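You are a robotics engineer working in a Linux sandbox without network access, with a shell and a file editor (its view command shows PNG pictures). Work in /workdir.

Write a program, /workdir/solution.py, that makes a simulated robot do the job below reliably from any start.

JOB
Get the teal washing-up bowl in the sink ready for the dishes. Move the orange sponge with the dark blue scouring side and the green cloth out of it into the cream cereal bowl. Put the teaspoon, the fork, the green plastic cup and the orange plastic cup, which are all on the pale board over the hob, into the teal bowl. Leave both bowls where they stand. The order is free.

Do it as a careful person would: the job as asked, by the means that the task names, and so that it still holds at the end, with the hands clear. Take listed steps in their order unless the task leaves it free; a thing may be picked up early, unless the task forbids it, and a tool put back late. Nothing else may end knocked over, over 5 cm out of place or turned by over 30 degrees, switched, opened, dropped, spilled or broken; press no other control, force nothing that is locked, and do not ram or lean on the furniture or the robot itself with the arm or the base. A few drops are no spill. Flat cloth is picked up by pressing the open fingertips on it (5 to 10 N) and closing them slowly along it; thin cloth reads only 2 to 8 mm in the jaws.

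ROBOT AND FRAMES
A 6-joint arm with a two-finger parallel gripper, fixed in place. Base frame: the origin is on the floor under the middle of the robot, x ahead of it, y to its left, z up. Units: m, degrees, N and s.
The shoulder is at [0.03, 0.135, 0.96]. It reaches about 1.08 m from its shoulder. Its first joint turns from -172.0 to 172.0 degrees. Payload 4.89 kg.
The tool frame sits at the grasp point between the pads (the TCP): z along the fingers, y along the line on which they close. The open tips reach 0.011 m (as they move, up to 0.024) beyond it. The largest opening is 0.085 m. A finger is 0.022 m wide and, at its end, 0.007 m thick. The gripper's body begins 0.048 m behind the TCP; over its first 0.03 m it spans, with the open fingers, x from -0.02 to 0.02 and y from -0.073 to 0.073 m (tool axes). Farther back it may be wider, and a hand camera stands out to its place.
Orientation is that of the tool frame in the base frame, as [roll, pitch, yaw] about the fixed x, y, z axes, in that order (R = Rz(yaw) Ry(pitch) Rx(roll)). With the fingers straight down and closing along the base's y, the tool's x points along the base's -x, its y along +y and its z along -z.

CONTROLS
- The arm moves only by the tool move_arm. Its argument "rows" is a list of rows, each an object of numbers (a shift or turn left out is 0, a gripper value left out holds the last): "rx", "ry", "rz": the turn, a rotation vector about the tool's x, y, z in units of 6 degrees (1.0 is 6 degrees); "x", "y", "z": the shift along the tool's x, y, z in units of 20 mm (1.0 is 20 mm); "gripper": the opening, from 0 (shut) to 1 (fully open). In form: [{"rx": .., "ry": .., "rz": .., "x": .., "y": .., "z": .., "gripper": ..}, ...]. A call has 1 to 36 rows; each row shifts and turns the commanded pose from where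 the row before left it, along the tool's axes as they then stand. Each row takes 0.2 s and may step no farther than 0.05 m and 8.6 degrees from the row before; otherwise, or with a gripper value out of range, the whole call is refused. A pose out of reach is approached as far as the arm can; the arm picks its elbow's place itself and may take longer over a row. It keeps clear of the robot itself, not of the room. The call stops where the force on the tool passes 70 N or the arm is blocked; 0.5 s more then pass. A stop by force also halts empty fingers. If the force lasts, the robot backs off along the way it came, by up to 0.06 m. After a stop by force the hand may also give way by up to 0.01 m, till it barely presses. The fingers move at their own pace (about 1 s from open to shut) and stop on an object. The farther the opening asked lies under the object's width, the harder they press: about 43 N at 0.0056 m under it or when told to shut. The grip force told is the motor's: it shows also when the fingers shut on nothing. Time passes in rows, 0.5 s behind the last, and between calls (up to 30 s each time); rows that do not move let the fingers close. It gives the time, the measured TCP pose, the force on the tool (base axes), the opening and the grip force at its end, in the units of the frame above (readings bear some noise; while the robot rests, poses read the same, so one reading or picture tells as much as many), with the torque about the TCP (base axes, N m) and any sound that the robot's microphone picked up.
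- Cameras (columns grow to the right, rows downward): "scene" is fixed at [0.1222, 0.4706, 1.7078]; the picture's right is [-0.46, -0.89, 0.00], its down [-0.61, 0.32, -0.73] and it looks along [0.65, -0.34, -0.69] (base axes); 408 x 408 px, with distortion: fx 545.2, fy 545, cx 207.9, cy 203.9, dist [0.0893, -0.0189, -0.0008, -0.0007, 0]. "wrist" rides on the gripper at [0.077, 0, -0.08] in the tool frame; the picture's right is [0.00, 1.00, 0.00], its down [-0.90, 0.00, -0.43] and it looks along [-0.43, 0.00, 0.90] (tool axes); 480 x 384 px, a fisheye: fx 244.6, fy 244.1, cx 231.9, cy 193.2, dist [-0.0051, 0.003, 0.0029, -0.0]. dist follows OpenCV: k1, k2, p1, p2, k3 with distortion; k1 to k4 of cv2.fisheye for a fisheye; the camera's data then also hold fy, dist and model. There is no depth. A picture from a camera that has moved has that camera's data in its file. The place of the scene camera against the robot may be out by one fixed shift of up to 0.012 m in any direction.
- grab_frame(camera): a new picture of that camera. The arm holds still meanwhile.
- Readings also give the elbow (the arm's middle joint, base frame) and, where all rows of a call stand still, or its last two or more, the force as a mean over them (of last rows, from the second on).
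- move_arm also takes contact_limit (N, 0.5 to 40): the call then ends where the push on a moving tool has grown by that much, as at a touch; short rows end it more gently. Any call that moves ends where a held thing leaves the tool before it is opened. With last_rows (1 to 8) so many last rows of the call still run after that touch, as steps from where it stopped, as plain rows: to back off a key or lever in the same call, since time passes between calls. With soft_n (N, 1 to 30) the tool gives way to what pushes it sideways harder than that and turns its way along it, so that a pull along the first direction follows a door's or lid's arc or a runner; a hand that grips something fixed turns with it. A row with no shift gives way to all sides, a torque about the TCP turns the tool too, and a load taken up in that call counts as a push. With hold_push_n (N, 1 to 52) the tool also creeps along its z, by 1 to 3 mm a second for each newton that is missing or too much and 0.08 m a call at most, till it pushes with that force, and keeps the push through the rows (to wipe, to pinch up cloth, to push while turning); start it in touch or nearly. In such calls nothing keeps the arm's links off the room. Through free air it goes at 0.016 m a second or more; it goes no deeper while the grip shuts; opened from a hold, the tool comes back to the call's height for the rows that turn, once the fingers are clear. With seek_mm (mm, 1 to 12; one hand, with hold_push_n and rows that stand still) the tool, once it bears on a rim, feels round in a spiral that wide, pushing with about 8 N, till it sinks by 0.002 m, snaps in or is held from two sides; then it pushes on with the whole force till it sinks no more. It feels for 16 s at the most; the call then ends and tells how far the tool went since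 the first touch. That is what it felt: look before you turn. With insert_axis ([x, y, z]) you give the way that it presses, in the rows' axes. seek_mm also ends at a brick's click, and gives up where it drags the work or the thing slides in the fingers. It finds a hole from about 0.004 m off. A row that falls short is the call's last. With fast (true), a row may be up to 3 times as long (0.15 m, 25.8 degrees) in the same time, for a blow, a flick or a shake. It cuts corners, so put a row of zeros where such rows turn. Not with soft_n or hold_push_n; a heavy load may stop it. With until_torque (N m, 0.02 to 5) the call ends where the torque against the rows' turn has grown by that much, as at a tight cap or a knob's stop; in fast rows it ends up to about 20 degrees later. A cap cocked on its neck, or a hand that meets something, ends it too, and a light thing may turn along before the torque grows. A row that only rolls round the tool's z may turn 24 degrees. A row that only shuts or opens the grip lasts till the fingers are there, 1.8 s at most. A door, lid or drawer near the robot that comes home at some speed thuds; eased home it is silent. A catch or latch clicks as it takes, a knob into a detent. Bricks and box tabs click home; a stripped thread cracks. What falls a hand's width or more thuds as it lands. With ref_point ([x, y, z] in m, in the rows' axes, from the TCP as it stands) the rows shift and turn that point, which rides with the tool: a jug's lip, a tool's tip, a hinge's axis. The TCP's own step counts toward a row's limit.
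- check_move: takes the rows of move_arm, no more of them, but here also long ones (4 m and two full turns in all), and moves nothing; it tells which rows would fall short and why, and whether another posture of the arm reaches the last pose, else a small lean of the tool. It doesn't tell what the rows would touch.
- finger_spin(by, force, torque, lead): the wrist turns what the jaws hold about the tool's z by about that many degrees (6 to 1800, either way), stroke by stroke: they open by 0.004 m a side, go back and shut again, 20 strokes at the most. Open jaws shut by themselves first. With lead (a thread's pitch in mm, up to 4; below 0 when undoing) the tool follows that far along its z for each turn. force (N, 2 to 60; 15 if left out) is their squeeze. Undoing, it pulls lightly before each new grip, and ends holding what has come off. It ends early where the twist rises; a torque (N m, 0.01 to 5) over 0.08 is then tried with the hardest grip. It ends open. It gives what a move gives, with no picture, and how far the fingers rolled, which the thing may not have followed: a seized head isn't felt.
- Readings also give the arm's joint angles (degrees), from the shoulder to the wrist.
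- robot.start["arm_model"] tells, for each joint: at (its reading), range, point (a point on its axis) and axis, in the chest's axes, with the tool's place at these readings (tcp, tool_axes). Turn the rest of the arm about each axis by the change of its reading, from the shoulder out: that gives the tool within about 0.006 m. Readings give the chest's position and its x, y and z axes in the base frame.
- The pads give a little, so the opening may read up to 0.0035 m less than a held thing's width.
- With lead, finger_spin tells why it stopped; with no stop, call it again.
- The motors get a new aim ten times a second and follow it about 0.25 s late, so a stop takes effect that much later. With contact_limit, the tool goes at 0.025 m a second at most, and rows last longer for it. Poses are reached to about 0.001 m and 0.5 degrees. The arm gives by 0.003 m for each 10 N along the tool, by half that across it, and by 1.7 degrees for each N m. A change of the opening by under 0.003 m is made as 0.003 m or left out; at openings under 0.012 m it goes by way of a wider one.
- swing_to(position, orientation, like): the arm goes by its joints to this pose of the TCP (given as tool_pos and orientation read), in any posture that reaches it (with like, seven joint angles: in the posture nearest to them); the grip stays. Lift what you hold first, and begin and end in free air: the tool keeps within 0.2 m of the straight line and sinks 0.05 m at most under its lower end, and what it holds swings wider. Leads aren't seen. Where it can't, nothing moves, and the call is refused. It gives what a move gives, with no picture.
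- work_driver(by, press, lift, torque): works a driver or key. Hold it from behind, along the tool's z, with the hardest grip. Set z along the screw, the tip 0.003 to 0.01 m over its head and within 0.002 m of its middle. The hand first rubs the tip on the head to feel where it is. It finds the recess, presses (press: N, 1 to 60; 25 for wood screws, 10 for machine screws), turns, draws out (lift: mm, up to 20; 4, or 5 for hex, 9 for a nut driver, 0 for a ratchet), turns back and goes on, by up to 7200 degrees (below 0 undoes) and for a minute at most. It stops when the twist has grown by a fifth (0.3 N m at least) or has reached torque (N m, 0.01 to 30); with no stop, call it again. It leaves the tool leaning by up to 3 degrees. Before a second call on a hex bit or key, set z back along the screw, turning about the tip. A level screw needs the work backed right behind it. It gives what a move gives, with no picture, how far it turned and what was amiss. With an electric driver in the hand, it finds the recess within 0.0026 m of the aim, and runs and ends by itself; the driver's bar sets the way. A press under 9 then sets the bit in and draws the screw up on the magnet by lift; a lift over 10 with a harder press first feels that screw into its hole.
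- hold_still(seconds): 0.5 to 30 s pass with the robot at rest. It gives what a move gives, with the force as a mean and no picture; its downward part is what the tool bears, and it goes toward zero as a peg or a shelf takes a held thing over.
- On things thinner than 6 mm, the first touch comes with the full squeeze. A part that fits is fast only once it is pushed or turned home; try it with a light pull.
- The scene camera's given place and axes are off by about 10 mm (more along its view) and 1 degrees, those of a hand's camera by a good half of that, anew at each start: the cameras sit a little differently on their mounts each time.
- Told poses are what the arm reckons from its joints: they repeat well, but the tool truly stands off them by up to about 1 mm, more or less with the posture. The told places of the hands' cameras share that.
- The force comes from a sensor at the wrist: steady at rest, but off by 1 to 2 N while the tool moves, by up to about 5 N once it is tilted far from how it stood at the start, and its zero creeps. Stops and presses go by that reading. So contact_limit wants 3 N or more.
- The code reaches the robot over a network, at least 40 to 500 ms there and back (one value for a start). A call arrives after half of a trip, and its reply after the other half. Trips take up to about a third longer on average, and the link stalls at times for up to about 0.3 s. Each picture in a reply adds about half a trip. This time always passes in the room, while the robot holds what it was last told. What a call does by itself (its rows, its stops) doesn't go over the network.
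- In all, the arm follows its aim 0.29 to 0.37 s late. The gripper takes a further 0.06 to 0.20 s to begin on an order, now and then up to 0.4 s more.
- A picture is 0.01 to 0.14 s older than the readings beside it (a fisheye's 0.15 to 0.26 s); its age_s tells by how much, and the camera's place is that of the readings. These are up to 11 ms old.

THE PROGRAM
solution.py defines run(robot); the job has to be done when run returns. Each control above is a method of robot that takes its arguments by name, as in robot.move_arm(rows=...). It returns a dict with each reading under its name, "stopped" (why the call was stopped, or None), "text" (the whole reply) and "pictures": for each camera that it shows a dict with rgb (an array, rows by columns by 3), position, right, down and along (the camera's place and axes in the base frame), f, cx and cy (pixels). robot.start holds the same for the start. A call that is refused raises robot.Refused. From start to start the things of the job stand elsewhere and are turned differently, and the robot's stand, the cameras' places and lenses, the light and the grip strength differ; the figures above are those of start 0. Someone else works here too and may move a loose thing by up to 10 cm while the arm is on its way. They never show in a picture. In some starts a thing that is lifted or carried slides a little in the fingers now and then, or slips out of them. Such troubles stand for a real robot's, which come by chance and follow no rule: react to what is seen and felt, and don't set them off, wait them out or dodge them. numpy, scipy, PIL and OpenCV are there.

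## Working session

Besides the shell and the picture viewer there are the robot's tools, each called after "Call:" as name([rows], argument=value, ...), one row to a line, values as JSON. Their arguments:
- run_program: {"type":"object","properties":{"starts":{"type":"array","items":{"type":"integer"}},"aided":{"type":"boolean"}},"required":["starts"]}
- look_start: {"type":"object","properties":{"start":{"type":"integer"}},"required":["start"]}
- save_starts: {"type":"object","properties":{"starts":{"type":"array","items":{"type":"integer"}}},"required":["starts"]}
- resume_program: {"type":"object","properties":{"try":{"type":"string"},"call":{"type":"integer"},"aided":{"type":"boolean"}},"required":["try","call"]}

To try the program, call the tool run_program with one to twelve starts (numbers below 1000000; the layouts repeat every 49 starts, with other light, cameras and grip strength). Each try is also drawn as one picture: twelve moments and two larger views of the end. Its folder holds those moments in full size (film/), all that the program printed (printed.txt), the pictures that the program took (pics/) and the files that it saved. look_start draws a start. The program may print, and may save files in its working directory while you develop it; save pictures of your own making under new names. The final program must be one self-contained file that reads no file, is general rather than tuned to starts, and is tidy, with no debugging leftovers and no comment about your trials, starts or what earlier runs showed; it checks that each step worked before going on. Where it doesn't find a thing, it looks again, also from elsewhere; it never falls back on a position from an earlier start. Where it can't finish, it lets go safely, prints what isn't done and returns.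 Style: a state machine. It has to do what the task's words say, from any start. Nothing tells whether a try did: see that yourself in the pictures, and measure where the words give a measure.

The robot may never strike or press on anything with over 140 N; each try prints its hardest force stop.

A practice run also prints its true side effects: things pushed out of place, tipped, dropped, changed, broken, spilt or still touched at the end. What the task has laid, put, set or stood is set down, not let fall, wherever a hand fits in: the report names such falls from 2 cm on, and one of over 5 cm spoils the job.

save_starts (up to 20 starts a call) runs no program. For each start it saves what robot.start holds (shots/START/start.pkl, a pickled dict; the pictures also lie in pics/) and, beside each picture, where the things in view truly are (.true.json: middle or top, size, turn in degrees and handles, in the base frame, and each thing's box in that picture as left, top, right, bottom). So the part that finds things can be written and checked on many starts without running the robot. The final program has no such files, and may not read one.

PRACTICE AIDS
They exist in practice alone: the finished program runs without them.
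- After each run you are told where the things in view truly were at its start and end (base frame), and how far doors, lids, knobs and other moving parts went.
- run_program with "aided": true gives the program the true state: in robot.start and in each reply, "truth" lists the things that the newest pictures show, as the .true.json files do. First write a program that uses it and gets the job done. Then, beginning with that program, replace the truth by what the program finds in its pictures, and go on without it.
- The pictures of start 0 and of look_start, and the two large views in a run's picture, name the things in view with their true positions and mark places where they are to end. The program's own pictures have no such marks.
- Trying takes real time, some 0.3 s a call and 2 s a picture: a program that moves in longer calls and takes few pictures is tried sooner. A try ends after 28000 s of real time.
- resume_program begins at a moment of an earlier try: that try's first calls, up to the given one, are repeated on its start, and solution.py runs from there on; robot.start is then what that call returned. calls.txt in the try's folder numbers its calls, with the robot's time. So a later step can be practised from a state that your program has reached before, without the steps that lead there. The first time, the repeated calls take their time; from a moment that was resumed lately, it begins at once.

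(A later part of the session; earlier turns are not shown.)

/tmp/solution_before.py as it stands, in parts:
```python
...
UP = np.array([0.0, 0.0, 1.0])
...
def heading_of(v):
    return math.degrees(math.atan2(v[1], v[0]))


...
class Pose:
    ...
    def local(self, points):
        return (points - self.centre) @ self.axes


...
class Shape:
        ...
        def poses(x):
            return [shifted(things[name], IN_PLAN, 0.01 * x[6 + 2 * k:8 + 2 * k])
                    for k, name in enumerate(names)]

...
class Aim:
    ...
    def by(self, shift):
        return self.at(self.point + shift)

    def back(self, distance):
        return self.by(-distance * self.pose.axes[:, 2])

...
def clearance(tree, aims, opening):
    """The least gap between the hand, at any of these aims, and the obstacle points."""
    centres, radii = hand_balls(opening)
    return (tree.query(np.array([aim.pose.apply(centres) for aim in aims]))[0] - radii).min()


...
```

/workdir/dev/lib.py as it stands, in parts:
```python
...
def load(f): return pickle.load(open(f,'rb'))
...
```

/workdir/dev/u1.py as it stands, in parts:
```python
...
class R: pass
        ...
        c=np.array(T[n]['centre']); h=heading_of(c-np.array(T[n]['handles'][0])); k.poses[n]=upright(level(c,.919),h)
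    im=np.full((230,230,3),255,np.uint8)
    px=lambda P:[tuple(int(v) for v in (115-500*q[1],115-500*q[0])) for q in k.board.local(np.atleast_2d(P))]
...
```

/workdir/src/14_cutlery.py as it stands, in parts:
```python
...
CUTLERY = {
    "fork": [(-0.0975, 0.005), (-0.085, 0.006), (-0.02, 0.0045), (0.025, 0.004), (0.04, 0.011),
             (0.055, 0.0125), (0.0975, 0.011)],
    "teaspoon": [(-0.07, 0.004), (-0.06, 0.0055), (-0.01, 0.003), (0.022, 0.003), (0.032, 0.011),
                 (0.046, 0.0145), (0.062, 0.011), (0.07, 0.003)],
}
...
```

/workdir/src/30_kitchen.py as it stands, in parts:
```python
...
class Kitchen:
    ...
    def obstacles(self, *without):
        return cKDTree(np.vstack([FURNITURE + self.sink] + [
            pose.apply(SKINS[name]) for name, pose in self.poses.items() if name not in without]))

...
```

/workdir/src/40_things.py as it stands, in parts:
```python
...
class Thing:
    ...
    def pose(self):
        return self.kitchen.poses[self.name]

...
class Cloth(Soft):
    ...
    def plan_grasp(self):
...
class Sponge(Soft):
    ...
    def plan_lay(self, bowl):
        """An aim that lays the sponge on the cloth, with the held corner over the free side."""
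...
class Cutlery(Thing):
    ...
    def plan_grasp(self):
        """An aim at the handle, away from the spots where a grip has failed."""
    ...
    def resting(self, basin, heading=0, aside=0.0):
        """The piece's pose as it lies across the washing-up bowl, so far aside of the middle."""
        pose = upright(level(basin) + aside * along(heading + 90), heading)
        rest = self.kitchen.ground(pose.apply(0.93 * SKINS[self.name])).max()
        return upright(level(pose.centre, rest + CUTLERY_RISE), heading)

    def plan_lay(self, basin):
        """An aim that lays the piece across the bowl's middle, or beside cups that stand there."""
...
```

Call:
run_program(starts=[2941,2942,2945,2949,2953,2954,2956,2958,2959,2962,2964,2967])

```text
start 2941: the program ran to its end; ended at 302 s after 141 calls; force stops 0; side effects: none; picture: runs/048_start2941/film.png
truly, at the start (base frame, m): scouring sponge middle [0.895, -0.229, 0.819]; cereal bowl middle [0.74, 0.18, 0.946], turned -90.0 degrees; microfibre cloth middle [0.874, -0.138, 0.792], its own corners [[0.818, -0.074, 0.842], [0.789, -0.21, 0.805], [0.925, -0.146, 0.812], [0.947, -0.11, 0.824]], 41% lying open; teaspoon middle [0.711, 0.33, 0.919], turned 9.0 degrees; washing-up bowl middle [0.866, -0.161, 0.824], turned -87.0 degrees; fork middle [0.722, 0.408, 0.923], turned -165.0 degrees; plastic cup middle [0.866, 0.163, 0.962], turned 96.0 degrees; plastic cup middle [0.876, 0.383, 0.962], turned -174.0 degrees
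truly, at the end (base frame, m): scouring sponge middle [0.74, 0.157, 0.978]; cereal bowl middle [0.739, 0.187, 0.946], turned -91.0 degrees; microfibre cloth middle [0.75, 0.207, 0.963], its own corners [[0.732, 0.24, 0.952], [0.699, 0.172, 0.934], [0.761, 0.225, 0.933], [0.755, 0.232, 0.936]], 17% lying open; teaspoon middle [0.867, -0.161, 0.781], turned -80.0 degrees; washing-up bowl middle [0.867, -0.164, 0.824], turned -87.0 degrees; fork middle [0.868, -0.161, 0.817], turned 100.0 degrees; plastic cup middle [0.82, -0.162, 0.824], turned 74.0 degrees; plastic cup middle [0.916, -0.15, 0.824], turned 150.0 degrees
truly, parts that move: flame guard turns from 0 (shut) to 94 (open) degrees: 94 at the start, 94 to 94 on the way, 94 at the end; rear ring knob turns from 0 (shut) to 150 (open) degrees: 0 at the start, 0 to 0 on the way, 0 at the end; large ring knob turns from 0 (shut) to 150 (open) degrees: 0 at the start, 0 to 0 on the way, 0 at the end; folding leaf turns from 0 (shut) to 165 (open) degrees: -0 at the start, -0 to -0 on the way, -0 at the end; sink plug's pull ring turns from 0 (shut) to 180 (open) degrees: -0 at the start, -0 to -0 on the way, -0 at the end; worktop lid turns from 0 (shut) to 97 (open) degrees: 97 at the start, 97 to 97 on the way, 97 at the end; tap spout turns from 0 (shut) to 90 (open) degrees: 0 at the start, 0 to 0 on the way, 0 at the end; hot tap turns from 0 (shut) to 120 (open) degrees: 0 at the start, 0 to 0 on the way, 0 at the end
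Moving the cloth.
Moving the sponge.
Moving the teaspoon.
Moving the fork.
Moving the green cup.
Moving the orange cup.
The job is done.

start 2942: the program ran to its end; ended at 310 s after 141 calls; force stops 0; side effects: none; picture: runs/048_start2942/film.png
truly, at the start (base frame, m): scouring sponge middle [0.845, -0.179, 0.819]; cereal bowl middle [0.671, 0.24, 0.946], turned 37.0 degrees; microfibre cloth middle [0.824, -0.088, 0.792], its own corners [[0.768, -0.024, 0.842], [0.739, -0.16, 0.805], [0.875, -0.096, 0.812], [0.897, -0.06, 0.824]], 41% lying open; teaspoon middle [0.69, 0.38, 0.919], turned 0.0 degrees; washing-up bowl middle [0.816, -0.111, 0.824], turned -87.0 degrees; fork middle [0.647, 0.462, 0.923], turned -10.0 degrees; plastic cup middle [0.848, 0.172, 0.962], turned -170.0 degrees; plastic cup middle [0.859, 0.339, 0.962], turned -172.0 degrees
truly, at the end (base frame, m): scouring sponge middle [0.676, 0.215, 0.975]; cereal bowl middle [0.674, 0.251, 0.946], turned 34.0 degrees; microfibre cloth middle [0.679, 0.278, 0.963], its own corners [[0.641, 0.256, 0.926], [0.672, 0.221, 0.923], [0.716, 0.294, 0.955], [0.689, 0.308, 0.95]], 17% lying open; teaspoon middle [0.823, -0.111, 0.781], turned -79.0 degrees; washing-up bowl middle [0.825, -0.114, 0.824], turned -86.0 degrees; fork middle [0.822, -0.11, 0.812], turned -76.0 degrees; plastic cup middle [0.779, -0.126, 0.824], turned 170.0 degrees; plastic cup middle [0.873, -0.1, 0.824], turned 156.0 degrees
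truly, parts that move: flame guard turns from 0 (shut) to 94 (open) degrees: 94 at the start, 94 to 94 on the way, 94 at the end; rear ring knob turns from 0 (shut) to 150 (open) degrees: 0 at the start, 0 to 0 on the way, 0 at the end; front ring knob turns from 0 (shut) to 150 (open) degrees: 0 at the start, 0 to 0 on the way, 0 at the end; large ring knob turns from 0 (shut) to 150 (open) degrees: 0 at the start, 0 to 0 on the way, 0 at the end; folding leaf turns from 0 (shut) to 165 (open) degrees: -0 at the start, -0 to -0 on the way, -0 at the end; sink plug's pull ring turns from 0 (shut) to 180 (open) degrees: -0 at the start, -0 to -0 on the way, -0 at the end; worktop lid turns from 0 (shut) to 97 (open) degrees: 97 at the start, 97 to 97 on the way, 97 at the end; tap spout turns from 0 (shut) to 90 (open) degrees: 0 at the start, 0 to 0 on the way, 0 at the end
Moving the cloth.
Moving the sponge.
Moving the teaspoon.
Moving the fork.
Moving the green cup.
Moving the orange cup.
The job is done.

start 2945: the program ran to its end; ended at 359 s after 143 calls; force stops 0; side effects: none; picture: runs/048_start2945/film.png
truly, at the start (base frame, m): scouring sponge middle [0.895, -0.229, 0.819]; cereal bowl middle [0.74, 0.18, 0.946], turned -90.0 degrees; microfibre cloth middle [0.874, -0.138, 0.792], its own corners [[0.818, -0.074, 0.842], [0.789, -0.21, 0.805], [0.925, -0.146, 0.812], [0.947, -0.11, 0.824]], 41% lying open; teaspoon middle [0.676, 0.301, 0.919], turned 166.0 degrees; washing-up bowl middle [0.866, -0.161, 0.824], turned -87.0 degrees; fork middle [0.72, 0.403, 0.923], turned 179.0 degrees; plastic cup middle [0.894, 0.19, 0.962], turned -50.0 degrees; plastic cup middle [0.887, 0.355, 0.962], turned 58.0 degrees
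truly, at the end (base frame, m): scouring sponge middle [0.741, 0.158, 0.978]; cereal bowl middle [0.738, 0.188, 0.946], turned -92.0 degrees; microfibre cloth middle [0.744, 0.212, 0.965], its own corners [[0.724, 0.243, 0.949], [0.707, 0.184, 0.925], [0.764, 0.22, 0.931], [0.751, 0.241, 0.945]], 15% lying open; teaspoon middle [0.87, -0.164, 0.781], turned -79.0 degrees; washing-up bowl middle [0.866, -0.16, 0.824], turned -87.0 degrees; fork middle [0.866, -0.158, 0.816], turned 101.0 degrees; plastic cup middle [0.818, -0.16, 0.824], turned -74.0 degrees; plastic cup middle [0.915, -0.147, 0.824], turned 23.0 degrees
truly, parts that move: flame guard turns from 0 (shut) to 94 (open) degrees: 94 at the start, 94 to 94 on the way, 94 at the end; rear ring knob turns from 0 (shut) to 150 (open) degrees: 0 at the start, 0 to 0 on the way, 0 at the end; folding leaf turns from 0 (shut) to 165 (open) degrees: -0 at the start, -0 to -0 on the way, -0 at the end; large ring knob turns from 0 (shut) to 150 (open) degrees: 0 at the start, 0 to 0 on the way, 0 at the end; sink plug's pull ring turns from 0 (shut) to 180 (open) degrees: -0 at the start, -0 to -0 on the way, -0 at the end; worktop lid turns from 0 (shut) to 97 (open) degrees: 97 at the start, 97 to 97 on the way, 97 at the end; tap spout turns from 0 (shut) to 90 (open) degrees: 0 at the start, 0 to 0 on the way, 0 at the end; hot tap turns from 0 (shut) to 120 (open) degrees: 0 at the start, 0 to 0 on the way, 0 at the end
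Moving the cloth.
Moving the sponge.
Moving the teaspoon.
Moving the fork.
Moving the green cup.
Moving the orange cup.
The job is done.

start 2949: the program ran to its end; ended at 298 s after 142 calls; force stops 0; side effects: none; picture: runs/048_start2949/film.png
truly, at the start (base frame, m): scouring sponge middle [0.845, -0.229, 0.819]; cereal bowl middle [0.683, 0.156, 0.946], turned 10.0 degrees; microfibre cloth middle [0.824, -0.138, 0.792], its own corners [[0.768, -0.074, 0.842], [0.739, -0.21, 0.805], [0.875, -0.146, 0.812], [0.897, -0.11, 0.824]], 41% lying open; teaspoon middle [0.641, 0.303, 0.919], turned -167.0 degrees; washing-up bowl middle [0.816, -0.16, 0.824], turned -87.0 degrees; fork middle [0.747, 0.377, 0.923], turned -92.0 degrees; plastic cup middle [0.868, 0.121, 0.962], turned -1.0 degrees; plastic cup middle [0.88, 0.422, 0.962], turned 43.0 degrees
truly, at the end (base frame, m): scouring sponge middle [0.683, 0.133, 0.968]; cereal bowl middle [0.683, 0.161, 0.946], turned 10.0 degrees; microfibre cloth middle [0.697, 0.183, 0.971], its own corners [[0.663, 0.21, 0.945], [0.647, 0.148, 0.928], [0.773, 0.14, 0.981], [0.703, 0.216, 0.95]], 18% lying open; teaspoon middle [0.815, -0.161, 0.781], turned 100.0 degrees; washing-up bowl middle [0.816, -0.16, 0.824], turned -87.0 degrees; fork middle [0.816, -0.157, 0.816], turned 101.0 degrees; plastic cup middle [0.768, -0.159, 0.824], turned -22.0 degrees; plastic cup middle [0.865, -0.148, 0.824], turned 4.0 degrees; hob cover board middle [0.737, 0.279, 0.906], turned -93.0 degrees
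truly, parts that move: flame guard turns from 0 (shut) to 94 (open) degrees: 94 at the start, 94 to 94 on the way, 94 at the end; front ring knob turns from 0 (shut) to 150 (open) degrees: 0 at the start, 0 to 0 on the way, 0 at the end; folding leaf turns from 0 (shut) to 165 (open) degrees: -0 at the start, -0 to -0 on the way, -0 at the end; large ring knob turns from 0 (shut) to 150 (open) degrees: 0 at the start, 0 to 0 on the way, 0 at the end; sink plug's pull ring turns from 0 (shut) to 180 (open) degrees: -0 at the start, -0 to -0 on the way, -0 at the end; worktop lid turns from 0 (shut) to 97 (open) degrees: 97 at the start, 97 to 97 on the way, 97 at the end; tap spout turns from 0 (shut) to 90 (open) degrees: 0 at the start, 0 to 0 on the way, 0 at the end; hot tap turns from 0 (shut) to 120 (open) degrees: 0 at the start, 0 to 0 on the way, 0 at the end
Moving the cloth.
Moving the sponge.
Moving the teaspoon.
Moving the fork.
Moving the green cup.
Moving the orange cup.
The job is done.

start 2953: the program ran to its end; ended at 320 s after 151 calls; force stops 0; side effects: none; picture: runs/048_start2953/film.png
truly, at the start (base frame, m): scouring sponge middle [0.845, -0.229, 0.819]; cereal bowl middle [0.69, 0.18, 0.946], turned -90.0 degrees; microfibre cloth middle [0.824, -0.138, 0.792], its own corners [[0.768, -0.074, 0.842], [0.739, -0.21, 0.805], [0.875, -0.146, 0.812], [0.897, -0.11, 0.824]], 41% lying open; teaspoon middle [0.619, 0.42, 0.919], turned 60.0 degrees; washing-up bowl middle [0.816, -0.161, 0.824], turned -87.0 degrees; fork middle [0.819, 0.444, 0.923], turned -174.0 degrees; plastic cup middle [0.873, 0.165, 0.962], turned 113.0 degrees; plastic cup middle [0.851, 0.298, 0.962], turned 104.0 degrees
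truly, at the end (base frame, m): scouring sponge middle [0.691, 0.156, 0.973]; cereal bowl middle [0.691, 0.185, 0.946], turned -92.0 degrees; microfibre cloth middle [0.706, 0.207, 0.966], its own corners [[0.672, 0.177, 0.922], [0.702, 0.176, 0.926], [0.717, 0.198, 0.929], [0.718, 0.192, 0.923]], 23% lying open; teaspoon middle [0.803, -0.152, 0.781], turned -76.0 degrees; washing-up bowl middle [0.792, -0.155, 0.824], turned -99.0 degrees; fork middle [0.803, -0.146, 0.818], turned 114.0 degrees; plastic cup middle [0.782, -0.214, 0.829], turned 54.0 degrees; plastic cup middle [0.74, -0.155, 0.824], turned 75.0 degrees
truly, parts that move: flame guard turns from 0 (shut) to 94 (open) degrees: 94 at the start, 94 to 94 on the way, 94 at the end; folding leaf turns from 0 (shut) to 165 (open) degrees: -0 at the start, -0 to -0 on the way, -0 at the end; sink plug's pull ring turns from 0 (shut) to 180 (open) degrees: -0 at the start, -0 to -0 on the way, -0 at the end; worktop lid turns from 0 (shut) to 97 (open) degrees: 97 at the start, 97 to 97 on the way, 97 at the end; tap spout turns from 0 (shut) to 90 (open) degrees: 0 at the start, 0 to 0 on the way, 0 at the end; hot tap turns from 0 (shut) to 120 (open) degrees: 0 at the start, 0 to 0 on the way, 0 at the end; cold tap turns from 0 (shut) to 120 (open) degrees: 0 at the start, 0 to 0 on the way, 0 at the end; spout hinge turns from 0 (shut) to 88 (open) degrees: 0 at the start, 0 to 0 on the way, 0 at the end
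Moving the cloth.
Moving the sponge.
Moving the teaspoon.
Moving the fork.
Moving the green cup.
Moving the orange cup.
The job is done.

start 2954: the program ran to its end; ended at 327 s after 155 calls; force stops 0; side effects: none; picture: runs/048_start2954/film.png
truly, at the start (base frame, m): scouring sponge middle [0.945, -0.179, 0.819]; cereal bowl middle [0.799, 0.206, 0.946], turned -92.0 degrees; microfibre cloth middle [0.924, -0.088, 0.792], its own corners [[0.868, -0.024, 0.842], [0.839, -0.16, 0.805], [0.975, -0.096, 0.812], [0.997, -0.06, 0.824]], 41% lying open; teaspoon middle [0.965, 0.302, 0.919], turned 176.0 degrees; washing-up bowl middle [0.916, -0.11, 0.824], turned -87.0 degrees; fork middle [0.722, 0.353, 0.923], turned -156.0 degrees; plastic cup middle [0.99, 0.211, 0.962], turned -176.0 degrees; plastic cup middle [0.914, 0.449, 0.962], turned -104.0 degrees
truly, at the end (base frame, m): scouring sponge middle [0.798, 0.184, 0.975]; cereal bowl middle [0.798, 0.214, 0.946], turned -92.0 degrees; microfibre cloth middle [0.807, 0.234, 0.963], its own corners [[0.799, 0.26, 0.947], [0.76, 0.218, 0.928], [0.829, 0.25, 0.937], [0.819, 0.253, 0.934]], 16% lying open; teaspoon middle [0.915, -0.113, 0.781], turned 100.0 degrees; washing-up bowl middle [0.916, -0.11, 0.824], turned -87.0 degrees; fork middle [0.915, -0.108, 0.816], turned 101.0 degrees; plastic cup middle [0.867, -0.109, 0.824], turned 163.0 degrees; plastic cup middle [0.963, -0.096, 0.824], turned -138.0 degrees
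truly, parts that move: flame guard turns from 0 (shut) to 94 (open) degrees: 94 at the start, 94 to 94 on the way, 94 at the end; rear ring knob turns from 0 (shut) to 150 (open) degrees: 0 at the start, 0 to 0 on the way, 0 at the end; front ring knob turns from 0 (shut) to 150 (open) degrees: 0 at the start, 0 to 0 on the way, 0 at the end; large ring knob turns from 0 (shut) to 150 (open) degrees: 0 at the start, 0 to 0 on the way, 0 at the end; folding leaf turns from 0 (shut) to 165 (open) degrees: -0 at the start, -0 to -0 on the way, -0 at the end; sink plug's pull ring turns from 0 (shut) to 180 (open) degrees: -0 at the start, -0 to -0 on the way, -0 at the end; tap spout turns from 0 (shut) to 90 (open) degrees: 0 at the start, 0 to 0 on the way, 0 at the end; hot tap turns from 0 (shut) to 120 (open) degrees: 0 at the start, 0 to 0 on the way, 0 at the end
Moving the cloth.
Moving the sponge.
Moving the teaspoon.
Moving the fork.
GRASP: the fork is no longer under the fingers
Moving the fork.
Moving the green cup.
Moving the orange cup.
The job is done.

start 2956: the program ran to its end; ended at 332 s after 155 calls; force stops 0; side effects: none; picture: runs/048_start2956/film.png
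truly, at the start (base frame, m): scouring sponge middle [0.945, -0.279, 0.819]; cereal bowl middle [0.822, 0.13, 0.946], turned 86.0 degrees; microfibre cloth middle [0.924, -0.188, 0.792], its own corners [[0.868, -0.124, 0.842], [0.839, -0.26, 0.805], [0.975, -0.196, 0.812], [0.997, -0.16, 0.824]], 41% lying open; teaspoon middle [0.676, 0.21, 0.919], turned 98.0 degrees; washing-up bowl middle [0.916, -0.211, 0.824], turned -87.0 degrees; fork middle [0.796, 0.379, 0.923], turned -17.0 degrees; plastic cup middle [0.978, 0.102, 0.962], turned -114.0 degrees; plastic cup middle [0.961, 0.306, 0.962], turned 143.0 degrees; hob cover board middle [0.837, 0.229, 0.906], turned -93.0 degrees
truly, at the end (base frame, m): scouring sponge middle [0.82, 0.109, 0.976]; cereal bowl middle [0.821, 0.138, 0.946], turned 85.0 degrees; microfibre cloth middle [0.831, 0.158, 0.961], its own corners [[0.819, 0.188, 0.948], [0.787, 0.157, 0.93], [0.84, 0.164, 0.923], [0.837, 0.175, 0.93]], 16% lying open; teaspoon middle [0.916, -0.212, 0.781], turned -79.0 degrees; washing-up bowl middle [0.917, -0.212, 0.824], turned -87.0 degrees; fork middle [0.917, -0.211, 0.817], turned 105.0 degrees; plastic cup middle [0.872, -0.224, 0.824], turned -114.0 degrees; plastic cup middle [0.964, -0.198, 0.824], turned 110.0 degrees; hob cover board middle [0.837, 0.229, 0.906], turned -93.0 degrees
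truly, parts that move: flame guard turns from 0 (shut) to 94 (open) degrees: 94 at the start, 94 to 94 on the way, 94 at the end; front ring knob turns from 0 (shut) to 150 (open) degrees: 0 at the start, 0 to 0 on the way, 0 at the end; rear ring knob turns from 0 (shut) to 150 (open) degrees: 0 at the start, 0 to 0 on the way, 0 at the end; large ring knob turns from 0 (shut) to 150 (open) degrees: 0 at the start, 0 to 0 on the way, 0 at the end; folding leaf turns from 0 (shut) to 165 (open) degrees: -0 at the start, -0 to -0 on the way, -0 at the end; sink plug's pull ring turns from 0 (shut) to 180 (open) degrees: -0 at the start, -0 to -0 on the way, -0 at the end; worktop lid turns from 0 (shut) to 97 (open) degrees: 97 at the start, 97 to 97 on the way, 97 at the end; tap spout turns from 0 (shut) to 90 (open) degrees: 0 at the start, 0 to 0 on the way, 0 at the end
Moving the cloth.
Moving the sponge.
Moving the teaspoon.
Moving the fork.
GRASP: the fork is no longer under the fingers
Moving the fork.
Moving the green cup.
Moving the orange cup.
The job is done.

start 2958: the program ran to its end; ended at 346 s after 141 calls; force stops 0; side effects: none; picture: runs/048_start2958/film.png
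truly, at the start (base frame, m): scouring sponge middle [0.945, -0.229, 0.819]; cereal bowl middle [0.767, 0.193, 0.946], turned 117.0 degrees; microfibre cloth middle [0.924, -0.138, 0.792], its own corners [[0.868, -0.074, 0.842], [0.839, -0.21, 0.805], [0.975, -0.146, 0.812], [0.997, -0.11, 0.824]], 41% lying open; teaspoon middle [0.823, 0.346, 0.919], turned 8.0 degrees; washing-up bowl middle [0.916, -0.16, 0.824], turned -87.0 degrees; fork middle [0.759, 0.435, 0.923], turned 10.0 degrees; plastic cup middle [0.963, 0.142, 0.962], turned -69.0 degrees; plastic cup middle [0.982, 0.355, 0.962], turned -133.0 degrees; hob cover board middle [0.837, 0.279, 0.906], turned -93.0 degrees
truly, at the end (base frame, m): scouring sponge middle [0.765, 0.163, 0.976]; cereal bowl middle [0.766, 0.197, 0.946], turned 116.0 degrees; microfibre cloth middle [0.767, 0.223, 0.966], its own corners [[0.762, 0.24, 0.933], [0.737, 0.204, 0.925], [0.811, 0.23, 0.956], [0.784, 0.229, 0.928]], 14% lying open; teaspoon middle [0.915, -0.159, 0.781], turned -79.0 degrees; washing-up bowl middle [0.915, -0.159, 0.824], turned -87.0 degrees; fork middle [0.915, -0.162, 0.816], turned -79.0 degrees; plastic cup middle [0.869, -0.172, 0.824], turned -69.0 degrees; plastic cup middle [0.965, -0.16, 0.824], turned -165.0 degrees
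truly, parts that move: flame guard turns from 0 (shut) to 94 (open) degrees: 94 at the start, 94 to 94 on the way, 94 at the end; large ring knob turns from 0 (shut) to 150 (open) degrees: 0 at the start, 0 to 0 on the way, 0 at the end; folding leaf turns from 0 (shut) to 165 (open) degrees: -0 at the start, -0 to -0 on the way, -0 at the end; sink plug's pull ring turns from 0 (shut) to 180 (open) degrees: -0 at the start, -0 to -0 on the way, -0 at the end; tap spout turns from 0 (shut) to 90 (open) degrees: 0 at the start, 0 to 0 on the way, 0 at the end; hot tap turns from 0 (shut) to 120 (open) degrees: 0 at the start, 0 to 0 on the way, 0 at the end; cold tap turns from 0 (shut) to 120 (open) degrees: 0 at the start, 0 to 0 on the way, 0 at the end; spout hinge turns from 0 (shut) to 88 (open) degrees: 0 at the start, 0 to 0 on the way, 0 at the end
Moving the cloth.
Moving the sponge.
Moving the teaspoon.
Moving the fork.
Moving the green cup.
Moving the orange cup.
The job is done.

start 2959: the program ran to its end; ended at 288 s after 140 calls; force stops 0; side effects: none; picture: runs/048_start2959/film.png
truly, at the start (base frame, m): scouring sponge middle [0.845, -0.179, 0.819]; cereal bowl middle [0.69, 0.23, 0.946], turned -90.0 degrees; microfibre cloth middle [0.824, -0.088, 0.792], its own corners [[0.768, -0.024, 0.842], [0.739, -0.16, 0.805], [0.875, -0.096, 0.812], [0.897, -0.06, 0.824]], 41% lying open; teaspoon middle [0.754, 0.383, 0.919], turned 137.0 degrees; washing-up bowl middle [0.816, -0.111, 0.824], turned -87.0 degrees; fork middle [0.577, 0.452, 0.923], turned -98.0 degrees; plastic cup middle [0.862, 0.202, 0.962], turned 78.0 degrees; plastic cup middle [0.894, 0.344, 0.962], turned 174.0 degrees
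truly, at the end (base frame, m): scouring sponge middle [0.692, 0.201, 0.969]; cereal bowl middle [0.691, 0.231, 0.946], turned -91.0 degrees; microfibre cloth middle [0.695, 0.261, 0.972], its own corners [[0.692, 0.246, 0.922], [0.684, 0.189, 0.933], [0.738, 0.233, 0.944], [0.703, 0.277, 0.936]], 17% lying open; teaspoon middle [0.815, -0.112, 0.781], turned 100.0 degrees; washing-up bowl middle [0.816, -0.109, 0.824], turned -87.0 degrees; fork middle [0.817, -0.111, 0.816], turned -80.0 degrees; plastic cup middle [0.767, -0.109, 0.824], turned 56.0 degrees; plastic cup middle [0.866, -0.109, 0.824], turned 143.0 degrees
truly, parts that move: flame guard turns from 0 (shut) to 94 (open) degrees: 94 at the start, 94 to 94 on the way, 94 at the end; rear ring knob turns from 0 (shut) to 150 (open) degrees: 0 at the start, 0 to 0 on the way, 0 at the end; front ring knob turns from 0 (shut) to 150 (open) degrees: 0 at the start, 0 to 0 on the way, 0 at the end; folding leaf turns from 0 (shut) to 165 (open) degrees: -0 at the start, -0 to -0 on the way, -0 at the end; large ring knob turns from 0 (shut) to 150 (open) degrees: 0 at the start, 0 to 0 on the way, 0 at the end; sink plug's pull ring turns from 0 (shut) to 180 (open) degrees: -0 at the start, -0 to -0 on the way, -0 at the end; worktop lid turns from 0 (shut) to 97 (open) degrees: 97 at the start, 97 to 97 on the way, 97 at the end; tap spout turns from 0 (shut) to 90 (open) degrees: 0 at the start, 0 to 0 on the way, 0 at the end
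Moving the cloth.
Moving the sponge.
Moving the teaspoon.
Moving the fork.
Moving the green cup.
Moving the orange cup.
The job is done.

start 2962: the program ran to its end; ended at 314 s after 144 calls; force stops 0; side effects: none; picture: runs/048_start2962/film.png
truly, at the start (base frame, m): scouring sponge middle [0.895, -0.229, 0.819]; cereal bowl middle [0.761, 0.157, 0.946], turned -81.0 degrees; microfibre cloth middle [0.874, -0.138, 0.792], its own corners [[0.818, -0.074, 0.842], [0.789, -0.21, 0.805], [0.925, -0.146, 0.812], [0.947, -0.11, 0.824]], 41% lying open; teaspoon middle [0.652, 0.336, 0.919], turned 9.0 degrees; washing-up bowl middle [0.866, -0.16, 0.824], turned -87.0 degrees; fork middle [0.901, 0.417, 0.923], turned 172.0 degrees; plastic cup middle [0.931, 0.123, 0.962], turned -170.0 degrees; plastic cup middle [0.878, 0.329, 0.962], turned -100.0 degrees
truly, at the end (base frame, m): scouring sponge middle [0.759, 0.127, 0.969]; cereal bowl middle [0.762, 0.158, 0.946], turned -82.0 degrees; microfibre cloth middle [0.773, 0.18, 0.971], its own corners [[0.756, 0.204, 0.938], [0.731, 0.144, 0.926], [0.797, 0.192, 0.948], [0.783, 0.173, 0.923]], 17% lying open; teaspoon middle [0.86, -0.161, 0.781], turned 97.0 degrees; washing-up bowl middle [0.862, -0.156, 0.824], turned -90.0 degrees; fork middle [0.865, -0.148, 0.81], turned 100.0 degrees; plastic cup middle [0.816, -0.157, 0.824], turned 176.0 degrees; plastic cup middle [0.911, -0.156, 0.824], turned -133.0 degrees
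truly, parts that move: flame guard turns from 0 (shut) to 94 (open) degrees: 94 at the start, 94 to 94 on the way, 94 at the end; rear ring knob turns from 0 (shut) to 150 (open) degrees: 0 at the start, 0 to 0 on the way, 0 at the end; front ring knob turns from 0 (shut) to 150 (open) degrees: 0 at the start, 0 to 0 on the way, 0 at the end; folding leaf turns from 0 (shut) to 165 (open) degrees: -0 at the start, -0 to -0 on the way, -0 at the end; large ring knob turns from 0 (shut) to 150 (open) degrees: 0 at the start, 0 to 0 on the way, 0 at the end; worktop lid turns from 0 (shut) to 97 (open) degrees: 97 at the start, 97 to 97 on the way, 97 at the end; tap spout turns from 0 (shut) to 90 (open) degrees: 0 at the start, 0 to 0 on the way, 0 at the end; sink plug's pull ring turns from 0 (shut) to 180 (open) degrees: -0 at the start, -0 to -0 on the way, -0 at the end
Moving the cloth.
Moving the sponge.
Moving the teaspoon.
Moving the fork.
Moving the green cup.
Moving the orange cup.
The job is done.

start 2964: the program ran to its end; ended at 354 s after 142 calls; force stops 0; side effects: none; picture: runs/048_start2964/film.png
truly, at the start (base frame, m): scouring sponge middle [0.845, -0.179, 0.819]; cereal bowl middle [0.69, 0.23, 0.946], turned -90.0 degrees; microfibre cloth middle [0.824, -0.088, 0.792], its own corners [[0.768, -0.024, 0.842], [0.739, -0.16, 0.805], [0.875, -0.096, 0.812], [0.897, -0.06, 0.824]], 41% lying open; teaspoon middle [0.683, 0.406, 0.919], turned 145.0 degrees; washing-up bowl middle [0.816, -0.111, 0.824], turned -87.0 degrees; fork middle [0.582, 0.407, 0.923], turned 95.0 degrees; plastic cup middle [0.872, 0.22, 0.962], turned 93.0 degrees; plastic cup middle [0.869, 0.351, 0.962], turned 178.0 degrees
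truly, at the end (base frame, m): scouring sponge middle [0.69, 0.193, 0.98]; cereal bowl middle [0.691, 0.237, 0.946], turned -92.0 degrees; microfibre cloth middle [0.7, 0.254, 0.966], its own corners [[0.669, 0.282, 0.939], [0.663, 0.235, 0.932], [0.744, 0.258, 0.964], [0.718, 0.262, 0.928]], 17% lying open; teaspoon middle [0.815, -0.114, 0.781], turned -79.0 degrees; washing-up bowl middle [0.816, -0.112, 0.824], turned -87.0 degrees; fork middle [0.815, -0.111, 0.817], turned 101.0 degrees; plastic cup middle [0.768, -0.113, 0.824], turned 68.0 degrees; plastic cup middle [0.864, -0.098, 0.824], turned 147.0 degrees
truly, parts that move: flame guard turns from 0 (shut) to 94 (open) degrees: 94 at the start, 94 to 94 on the way, 94 at the end; rear ring knob turns from 0 (shut) to 150 (open) degrees: 0 at the start, 0 to 0 on the way, 0 at the end; front ring knob turns from 0 (shut) to 150 (open) degrees: 0 at the start, 0 to 0 on the way, 0 at the end; large ring knob turns from 0 (shut) to 150 (open) degrees: 0 at the start, 0 to 0 on the way, 0 at the end; folding leaf turns from 0 (shut) to 165 (open) degrees: -0 at the start, -0 to -0 on the way, -0 at the end; sink plug's pull ring turns from 0 (shut) to 180 (open) degrees: -0 at the start, -0 to -0 on the way, -0 at the end; tap spout turns from 0 (shut) to 90 (open) degrees: 0 at the start, 0 to 0 on the way, 0 at the end; hot tap turns from 0 (shut) to 120 (open) degrees: 0 at the start, 0 to 0 on the way, 0 at the end
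Moving the cloth.
Moving the sponge.
Moving the teaspoon.
Moving the fork.
Moving the green cup.
Moving the orange cup.
The job is done.

start 2967: the program ran to its end; ended at 355 s after 141 calls; force stops 0; side effects: none; picture: runs/048_start2967/film.png
truly, at the start (base frame, m): scouring sponge middle [0.895, -0.229, 0.819]; cereal bowl middle [0.722, 0.16, 0.946], turned -10.0 degrees; microfibre cloth middle [0.874, -0.138, 0.792], its own corners [[0.818, -0.074, 0.842], [0.789, -0.21, 0.805], [0.925, -0.146, 0.812], [0.947, -0.11, 0.824]], 41% lying open; teaspoon middle [0.691, 0.333, 0.919], turned -138.0 degrees; washing-up bowl middle [0.866, -0.16, 0.824], turned -87.0 degrees; fork middle [0.74, 0.42, 0.923], turned 0.0 degrees; plastic cup middle [0.882, 0.189, 0.962], turned -75.0 degrees; plastic cup middle [0.871, 0.337, 0.962], turned 98.0 degrees
truly, at the end (base frame, m): scouring sponge middle [0.721, 0.13, 0.973]; cereal bowl middle [0.722, 0.165, 0.946], turned -10.0 degrees; microfibre cloth middle [0.719, 0.185, 0.968], its own corners [[0.707, 0.211, 0.938], [0.713, 0.15, 0.923], [0.765, 0.185, 0.943], [0.737, 0.213, 0.939]], 15% lying open; teaspoon middle [0.864, -0.153, 0.781], turned -80.0 degrees; washing-up bowl middle [0.865, -0.158, 0.824], turned -87.0 degrees; fork middle [0.865, -0.159, 0.818], turned -80.0 degrees; plastic cup middle [0.817, -0.157, 0.824], turned -104.0 degrees; plastic cup middle [0.914, -0.157, 0.824], turned 64.0 degrees
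truly, parts that move: flame guard turns from 0 (shut) to 94 (open) degrees: 94 at the start, 94 to 94 on the way, 94 at the end; front ring knob turns from 0 (shut) to 150 (open) degrees: 0 at the start, 0 to 0 on the way, 0 at the end; large ring knob turns from 0 (shut) to 150 (open) degrees: 0 at the start, 0 to 0 on the way, 0 at the end; folding leaf turns from 0 (shut) to 165 (open) degrees: -0 at the start, -0 to -0 on the way, -0 at the end; sink plug's pull ring turns from 0 (shut) to 180 (open) degrees: -0 at the start, -0 to -0 on the way, -0 at the end; worktop lid turns from 0 (shut) to 97 (open) degrees: 97 at the start, 97 to 97 on the way, 97 at the end; tap spout turns from 0 (shut) to 90 (open) degrees: 0 at the start, 0 to 0 on the way, 0 at the end; hot tap turns from 0 (shut) to 120 (open) degrees: 0 at the start, 0 to 0 on the way, 0 at the end
Moving the cloth.
Moving the sponge.
Moving the teaspoon.
Moving the fork.
Moving the green cup.
Moving the orange cup.
The job is done.
```

View /workdir/runs/048_start2953/film.png

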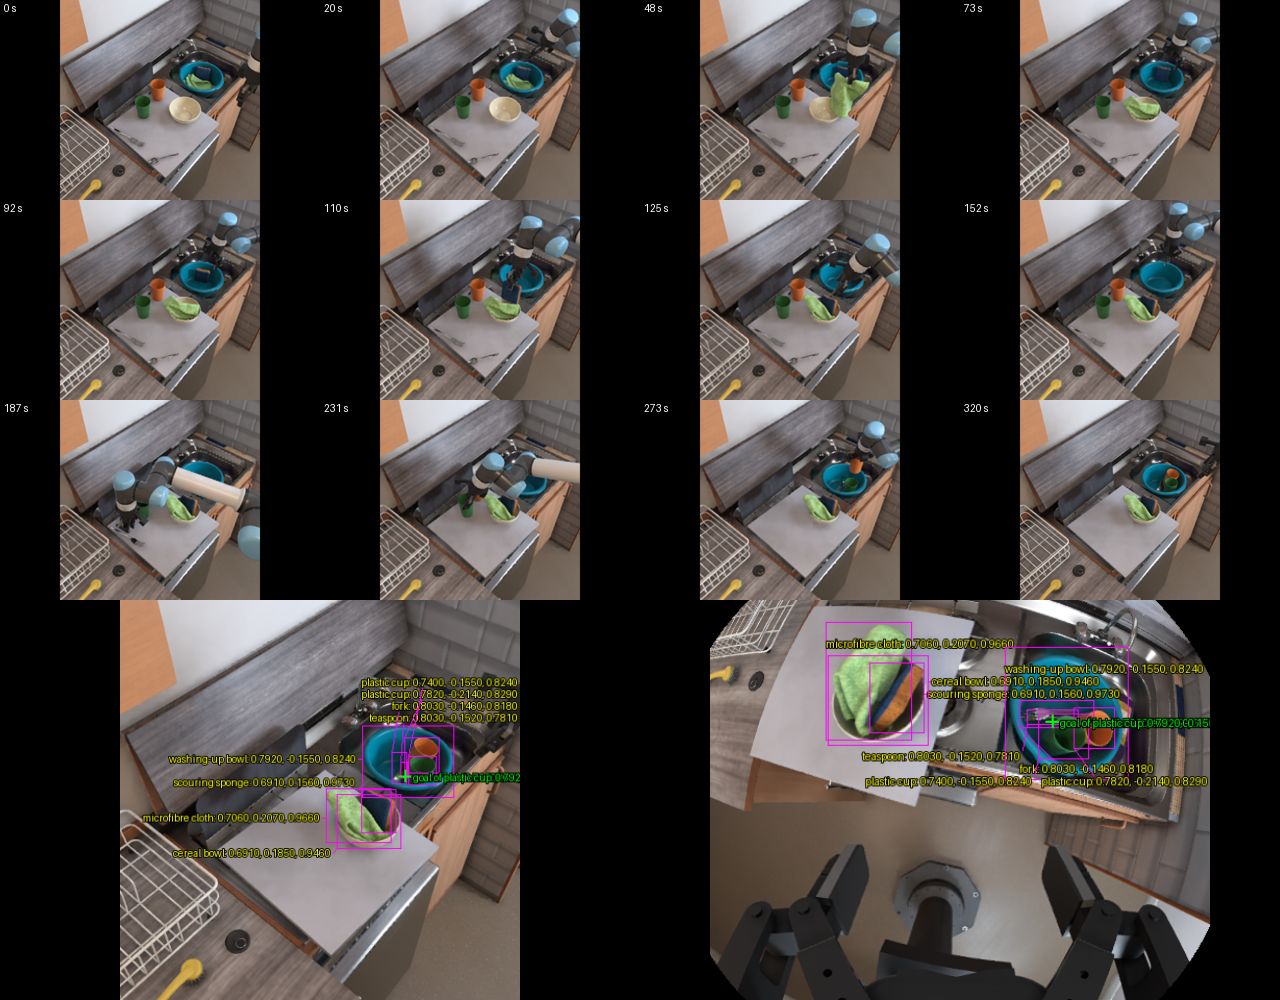

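```bash
cd /workdir && python - <<'E'
import json,glob
from PIL import Image, ImageDraw
sel=[]
for f in sorted(glob.glob('runs/048_start2953/pics/*_wrist.png')):
    p=json.load(open(f[:-4]+'.json'))['position']
    if p[1]<0: sel.append((f,p))
print([f.split('/')[-1][:3] for f,_ in sel])
sel=sel[1:16]
W=Image.new('RGB',(288*5,230*3))
for i,(f,p) in enumerate(sel):
    im=Image.open(f).convert('RGB').resize((288,230))
    ImageDraw.Draw(im).text((5,5),f.split('/')[-1][:3]+str([round(v,3) for v in p]),fill='yellow')
    W.paste(im,(288*(i%5),230*(i//5)))
W.save('viz/f2953.png')
E
```

```text
['015', '018', '043', '045', '055', '057', '089', '098', '113', '121', '131', '140', '152', '162', '175', '177', '179', '181']
```

View /workdir/viz/f2953.png

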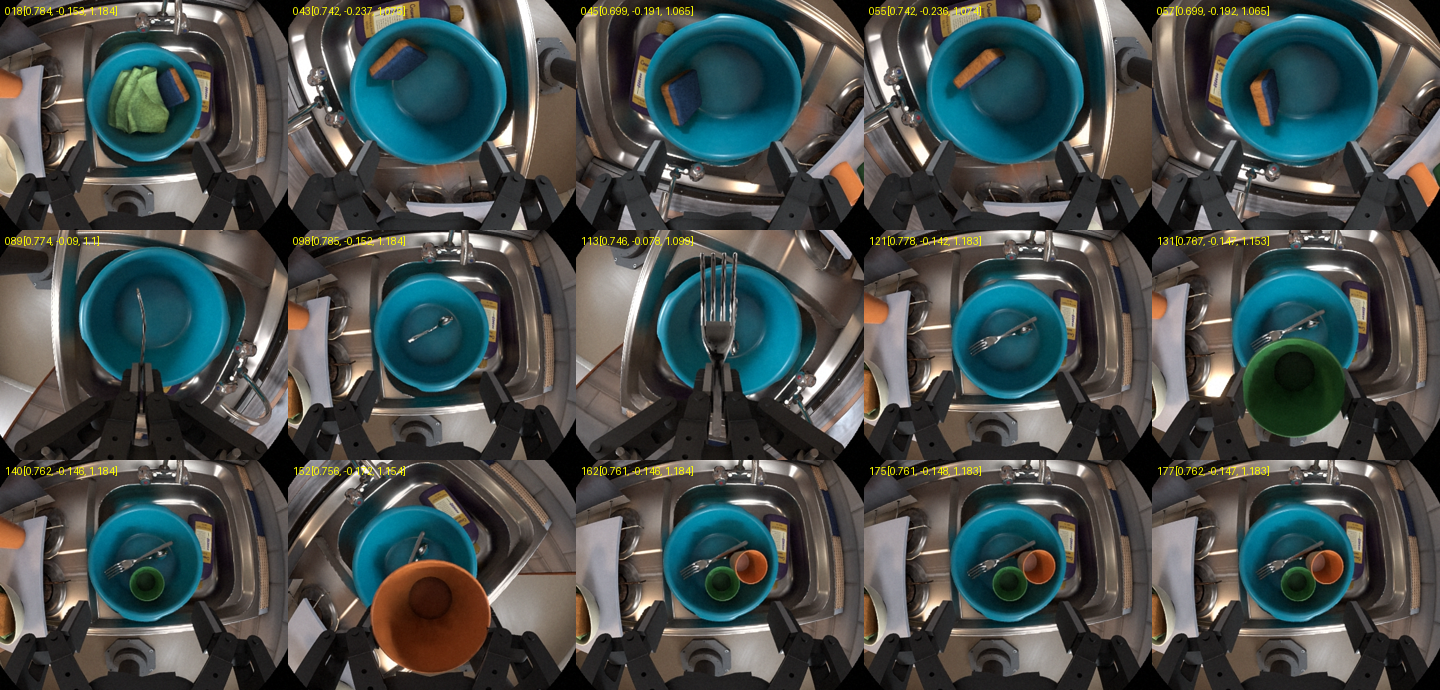

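```bash
cd /workdir && python - <<'E'
import json,numpy as np
for n in ('089','113'):
    j=json.load(open(f'runs/048_start2953/pics/{n}_wrist.json')); R=np.array([j['right'],j['down'],j['along']])
    x=-0.9*R[1]-0.43*R[2]; z=-0.43*R[1]+0.9*R[2]; print(n,'x',x.round(2),'y',R[0].round(2),'z',z.round(2))
E
python - <<'E'
s=open('/workdir/dev/u1.py').read()
head=s[:s.index("    im=np.full")]
exec(head+'''    res=[]
    for n in ('teaspoon','fork'):
        th=Cutlery(n,k); g=th.plan_grasp(); th.grip_aim=g.back(0.017); th.grip_pose=k.poses.pop(n)
        a=th.plan_lay(k.basin); gap=clearance(k.obstacles(*CUTLERY),[a.by(UP*r) for r in (0,.04,.08,.12)],th.OPENING)
        p=th.resting(k.basin, heading_of(th.grip_pose.axes[:,0])+a.spin-th.grip_aim.spin); k.poses[n]=p
        off=th.grip_pose.local(g.point)[0]
        if gap<0.006: print(s,n,'gap %.3f lean %.0f side %.0f off %.3f'%(gap,g.lean,math.degrees(math.asin(g.pose.axes[2,1])),off))
''')
E
```

```text
089 x [-0.17  0.98 -0.  ] y [0.99 0.17 0.  ] z [ 0. -0. -1.]
113 x [-0.42  0.9  -0.  ] y [ 0.91  0.42 -0.  ] z [ 0. -0. -1.]
```

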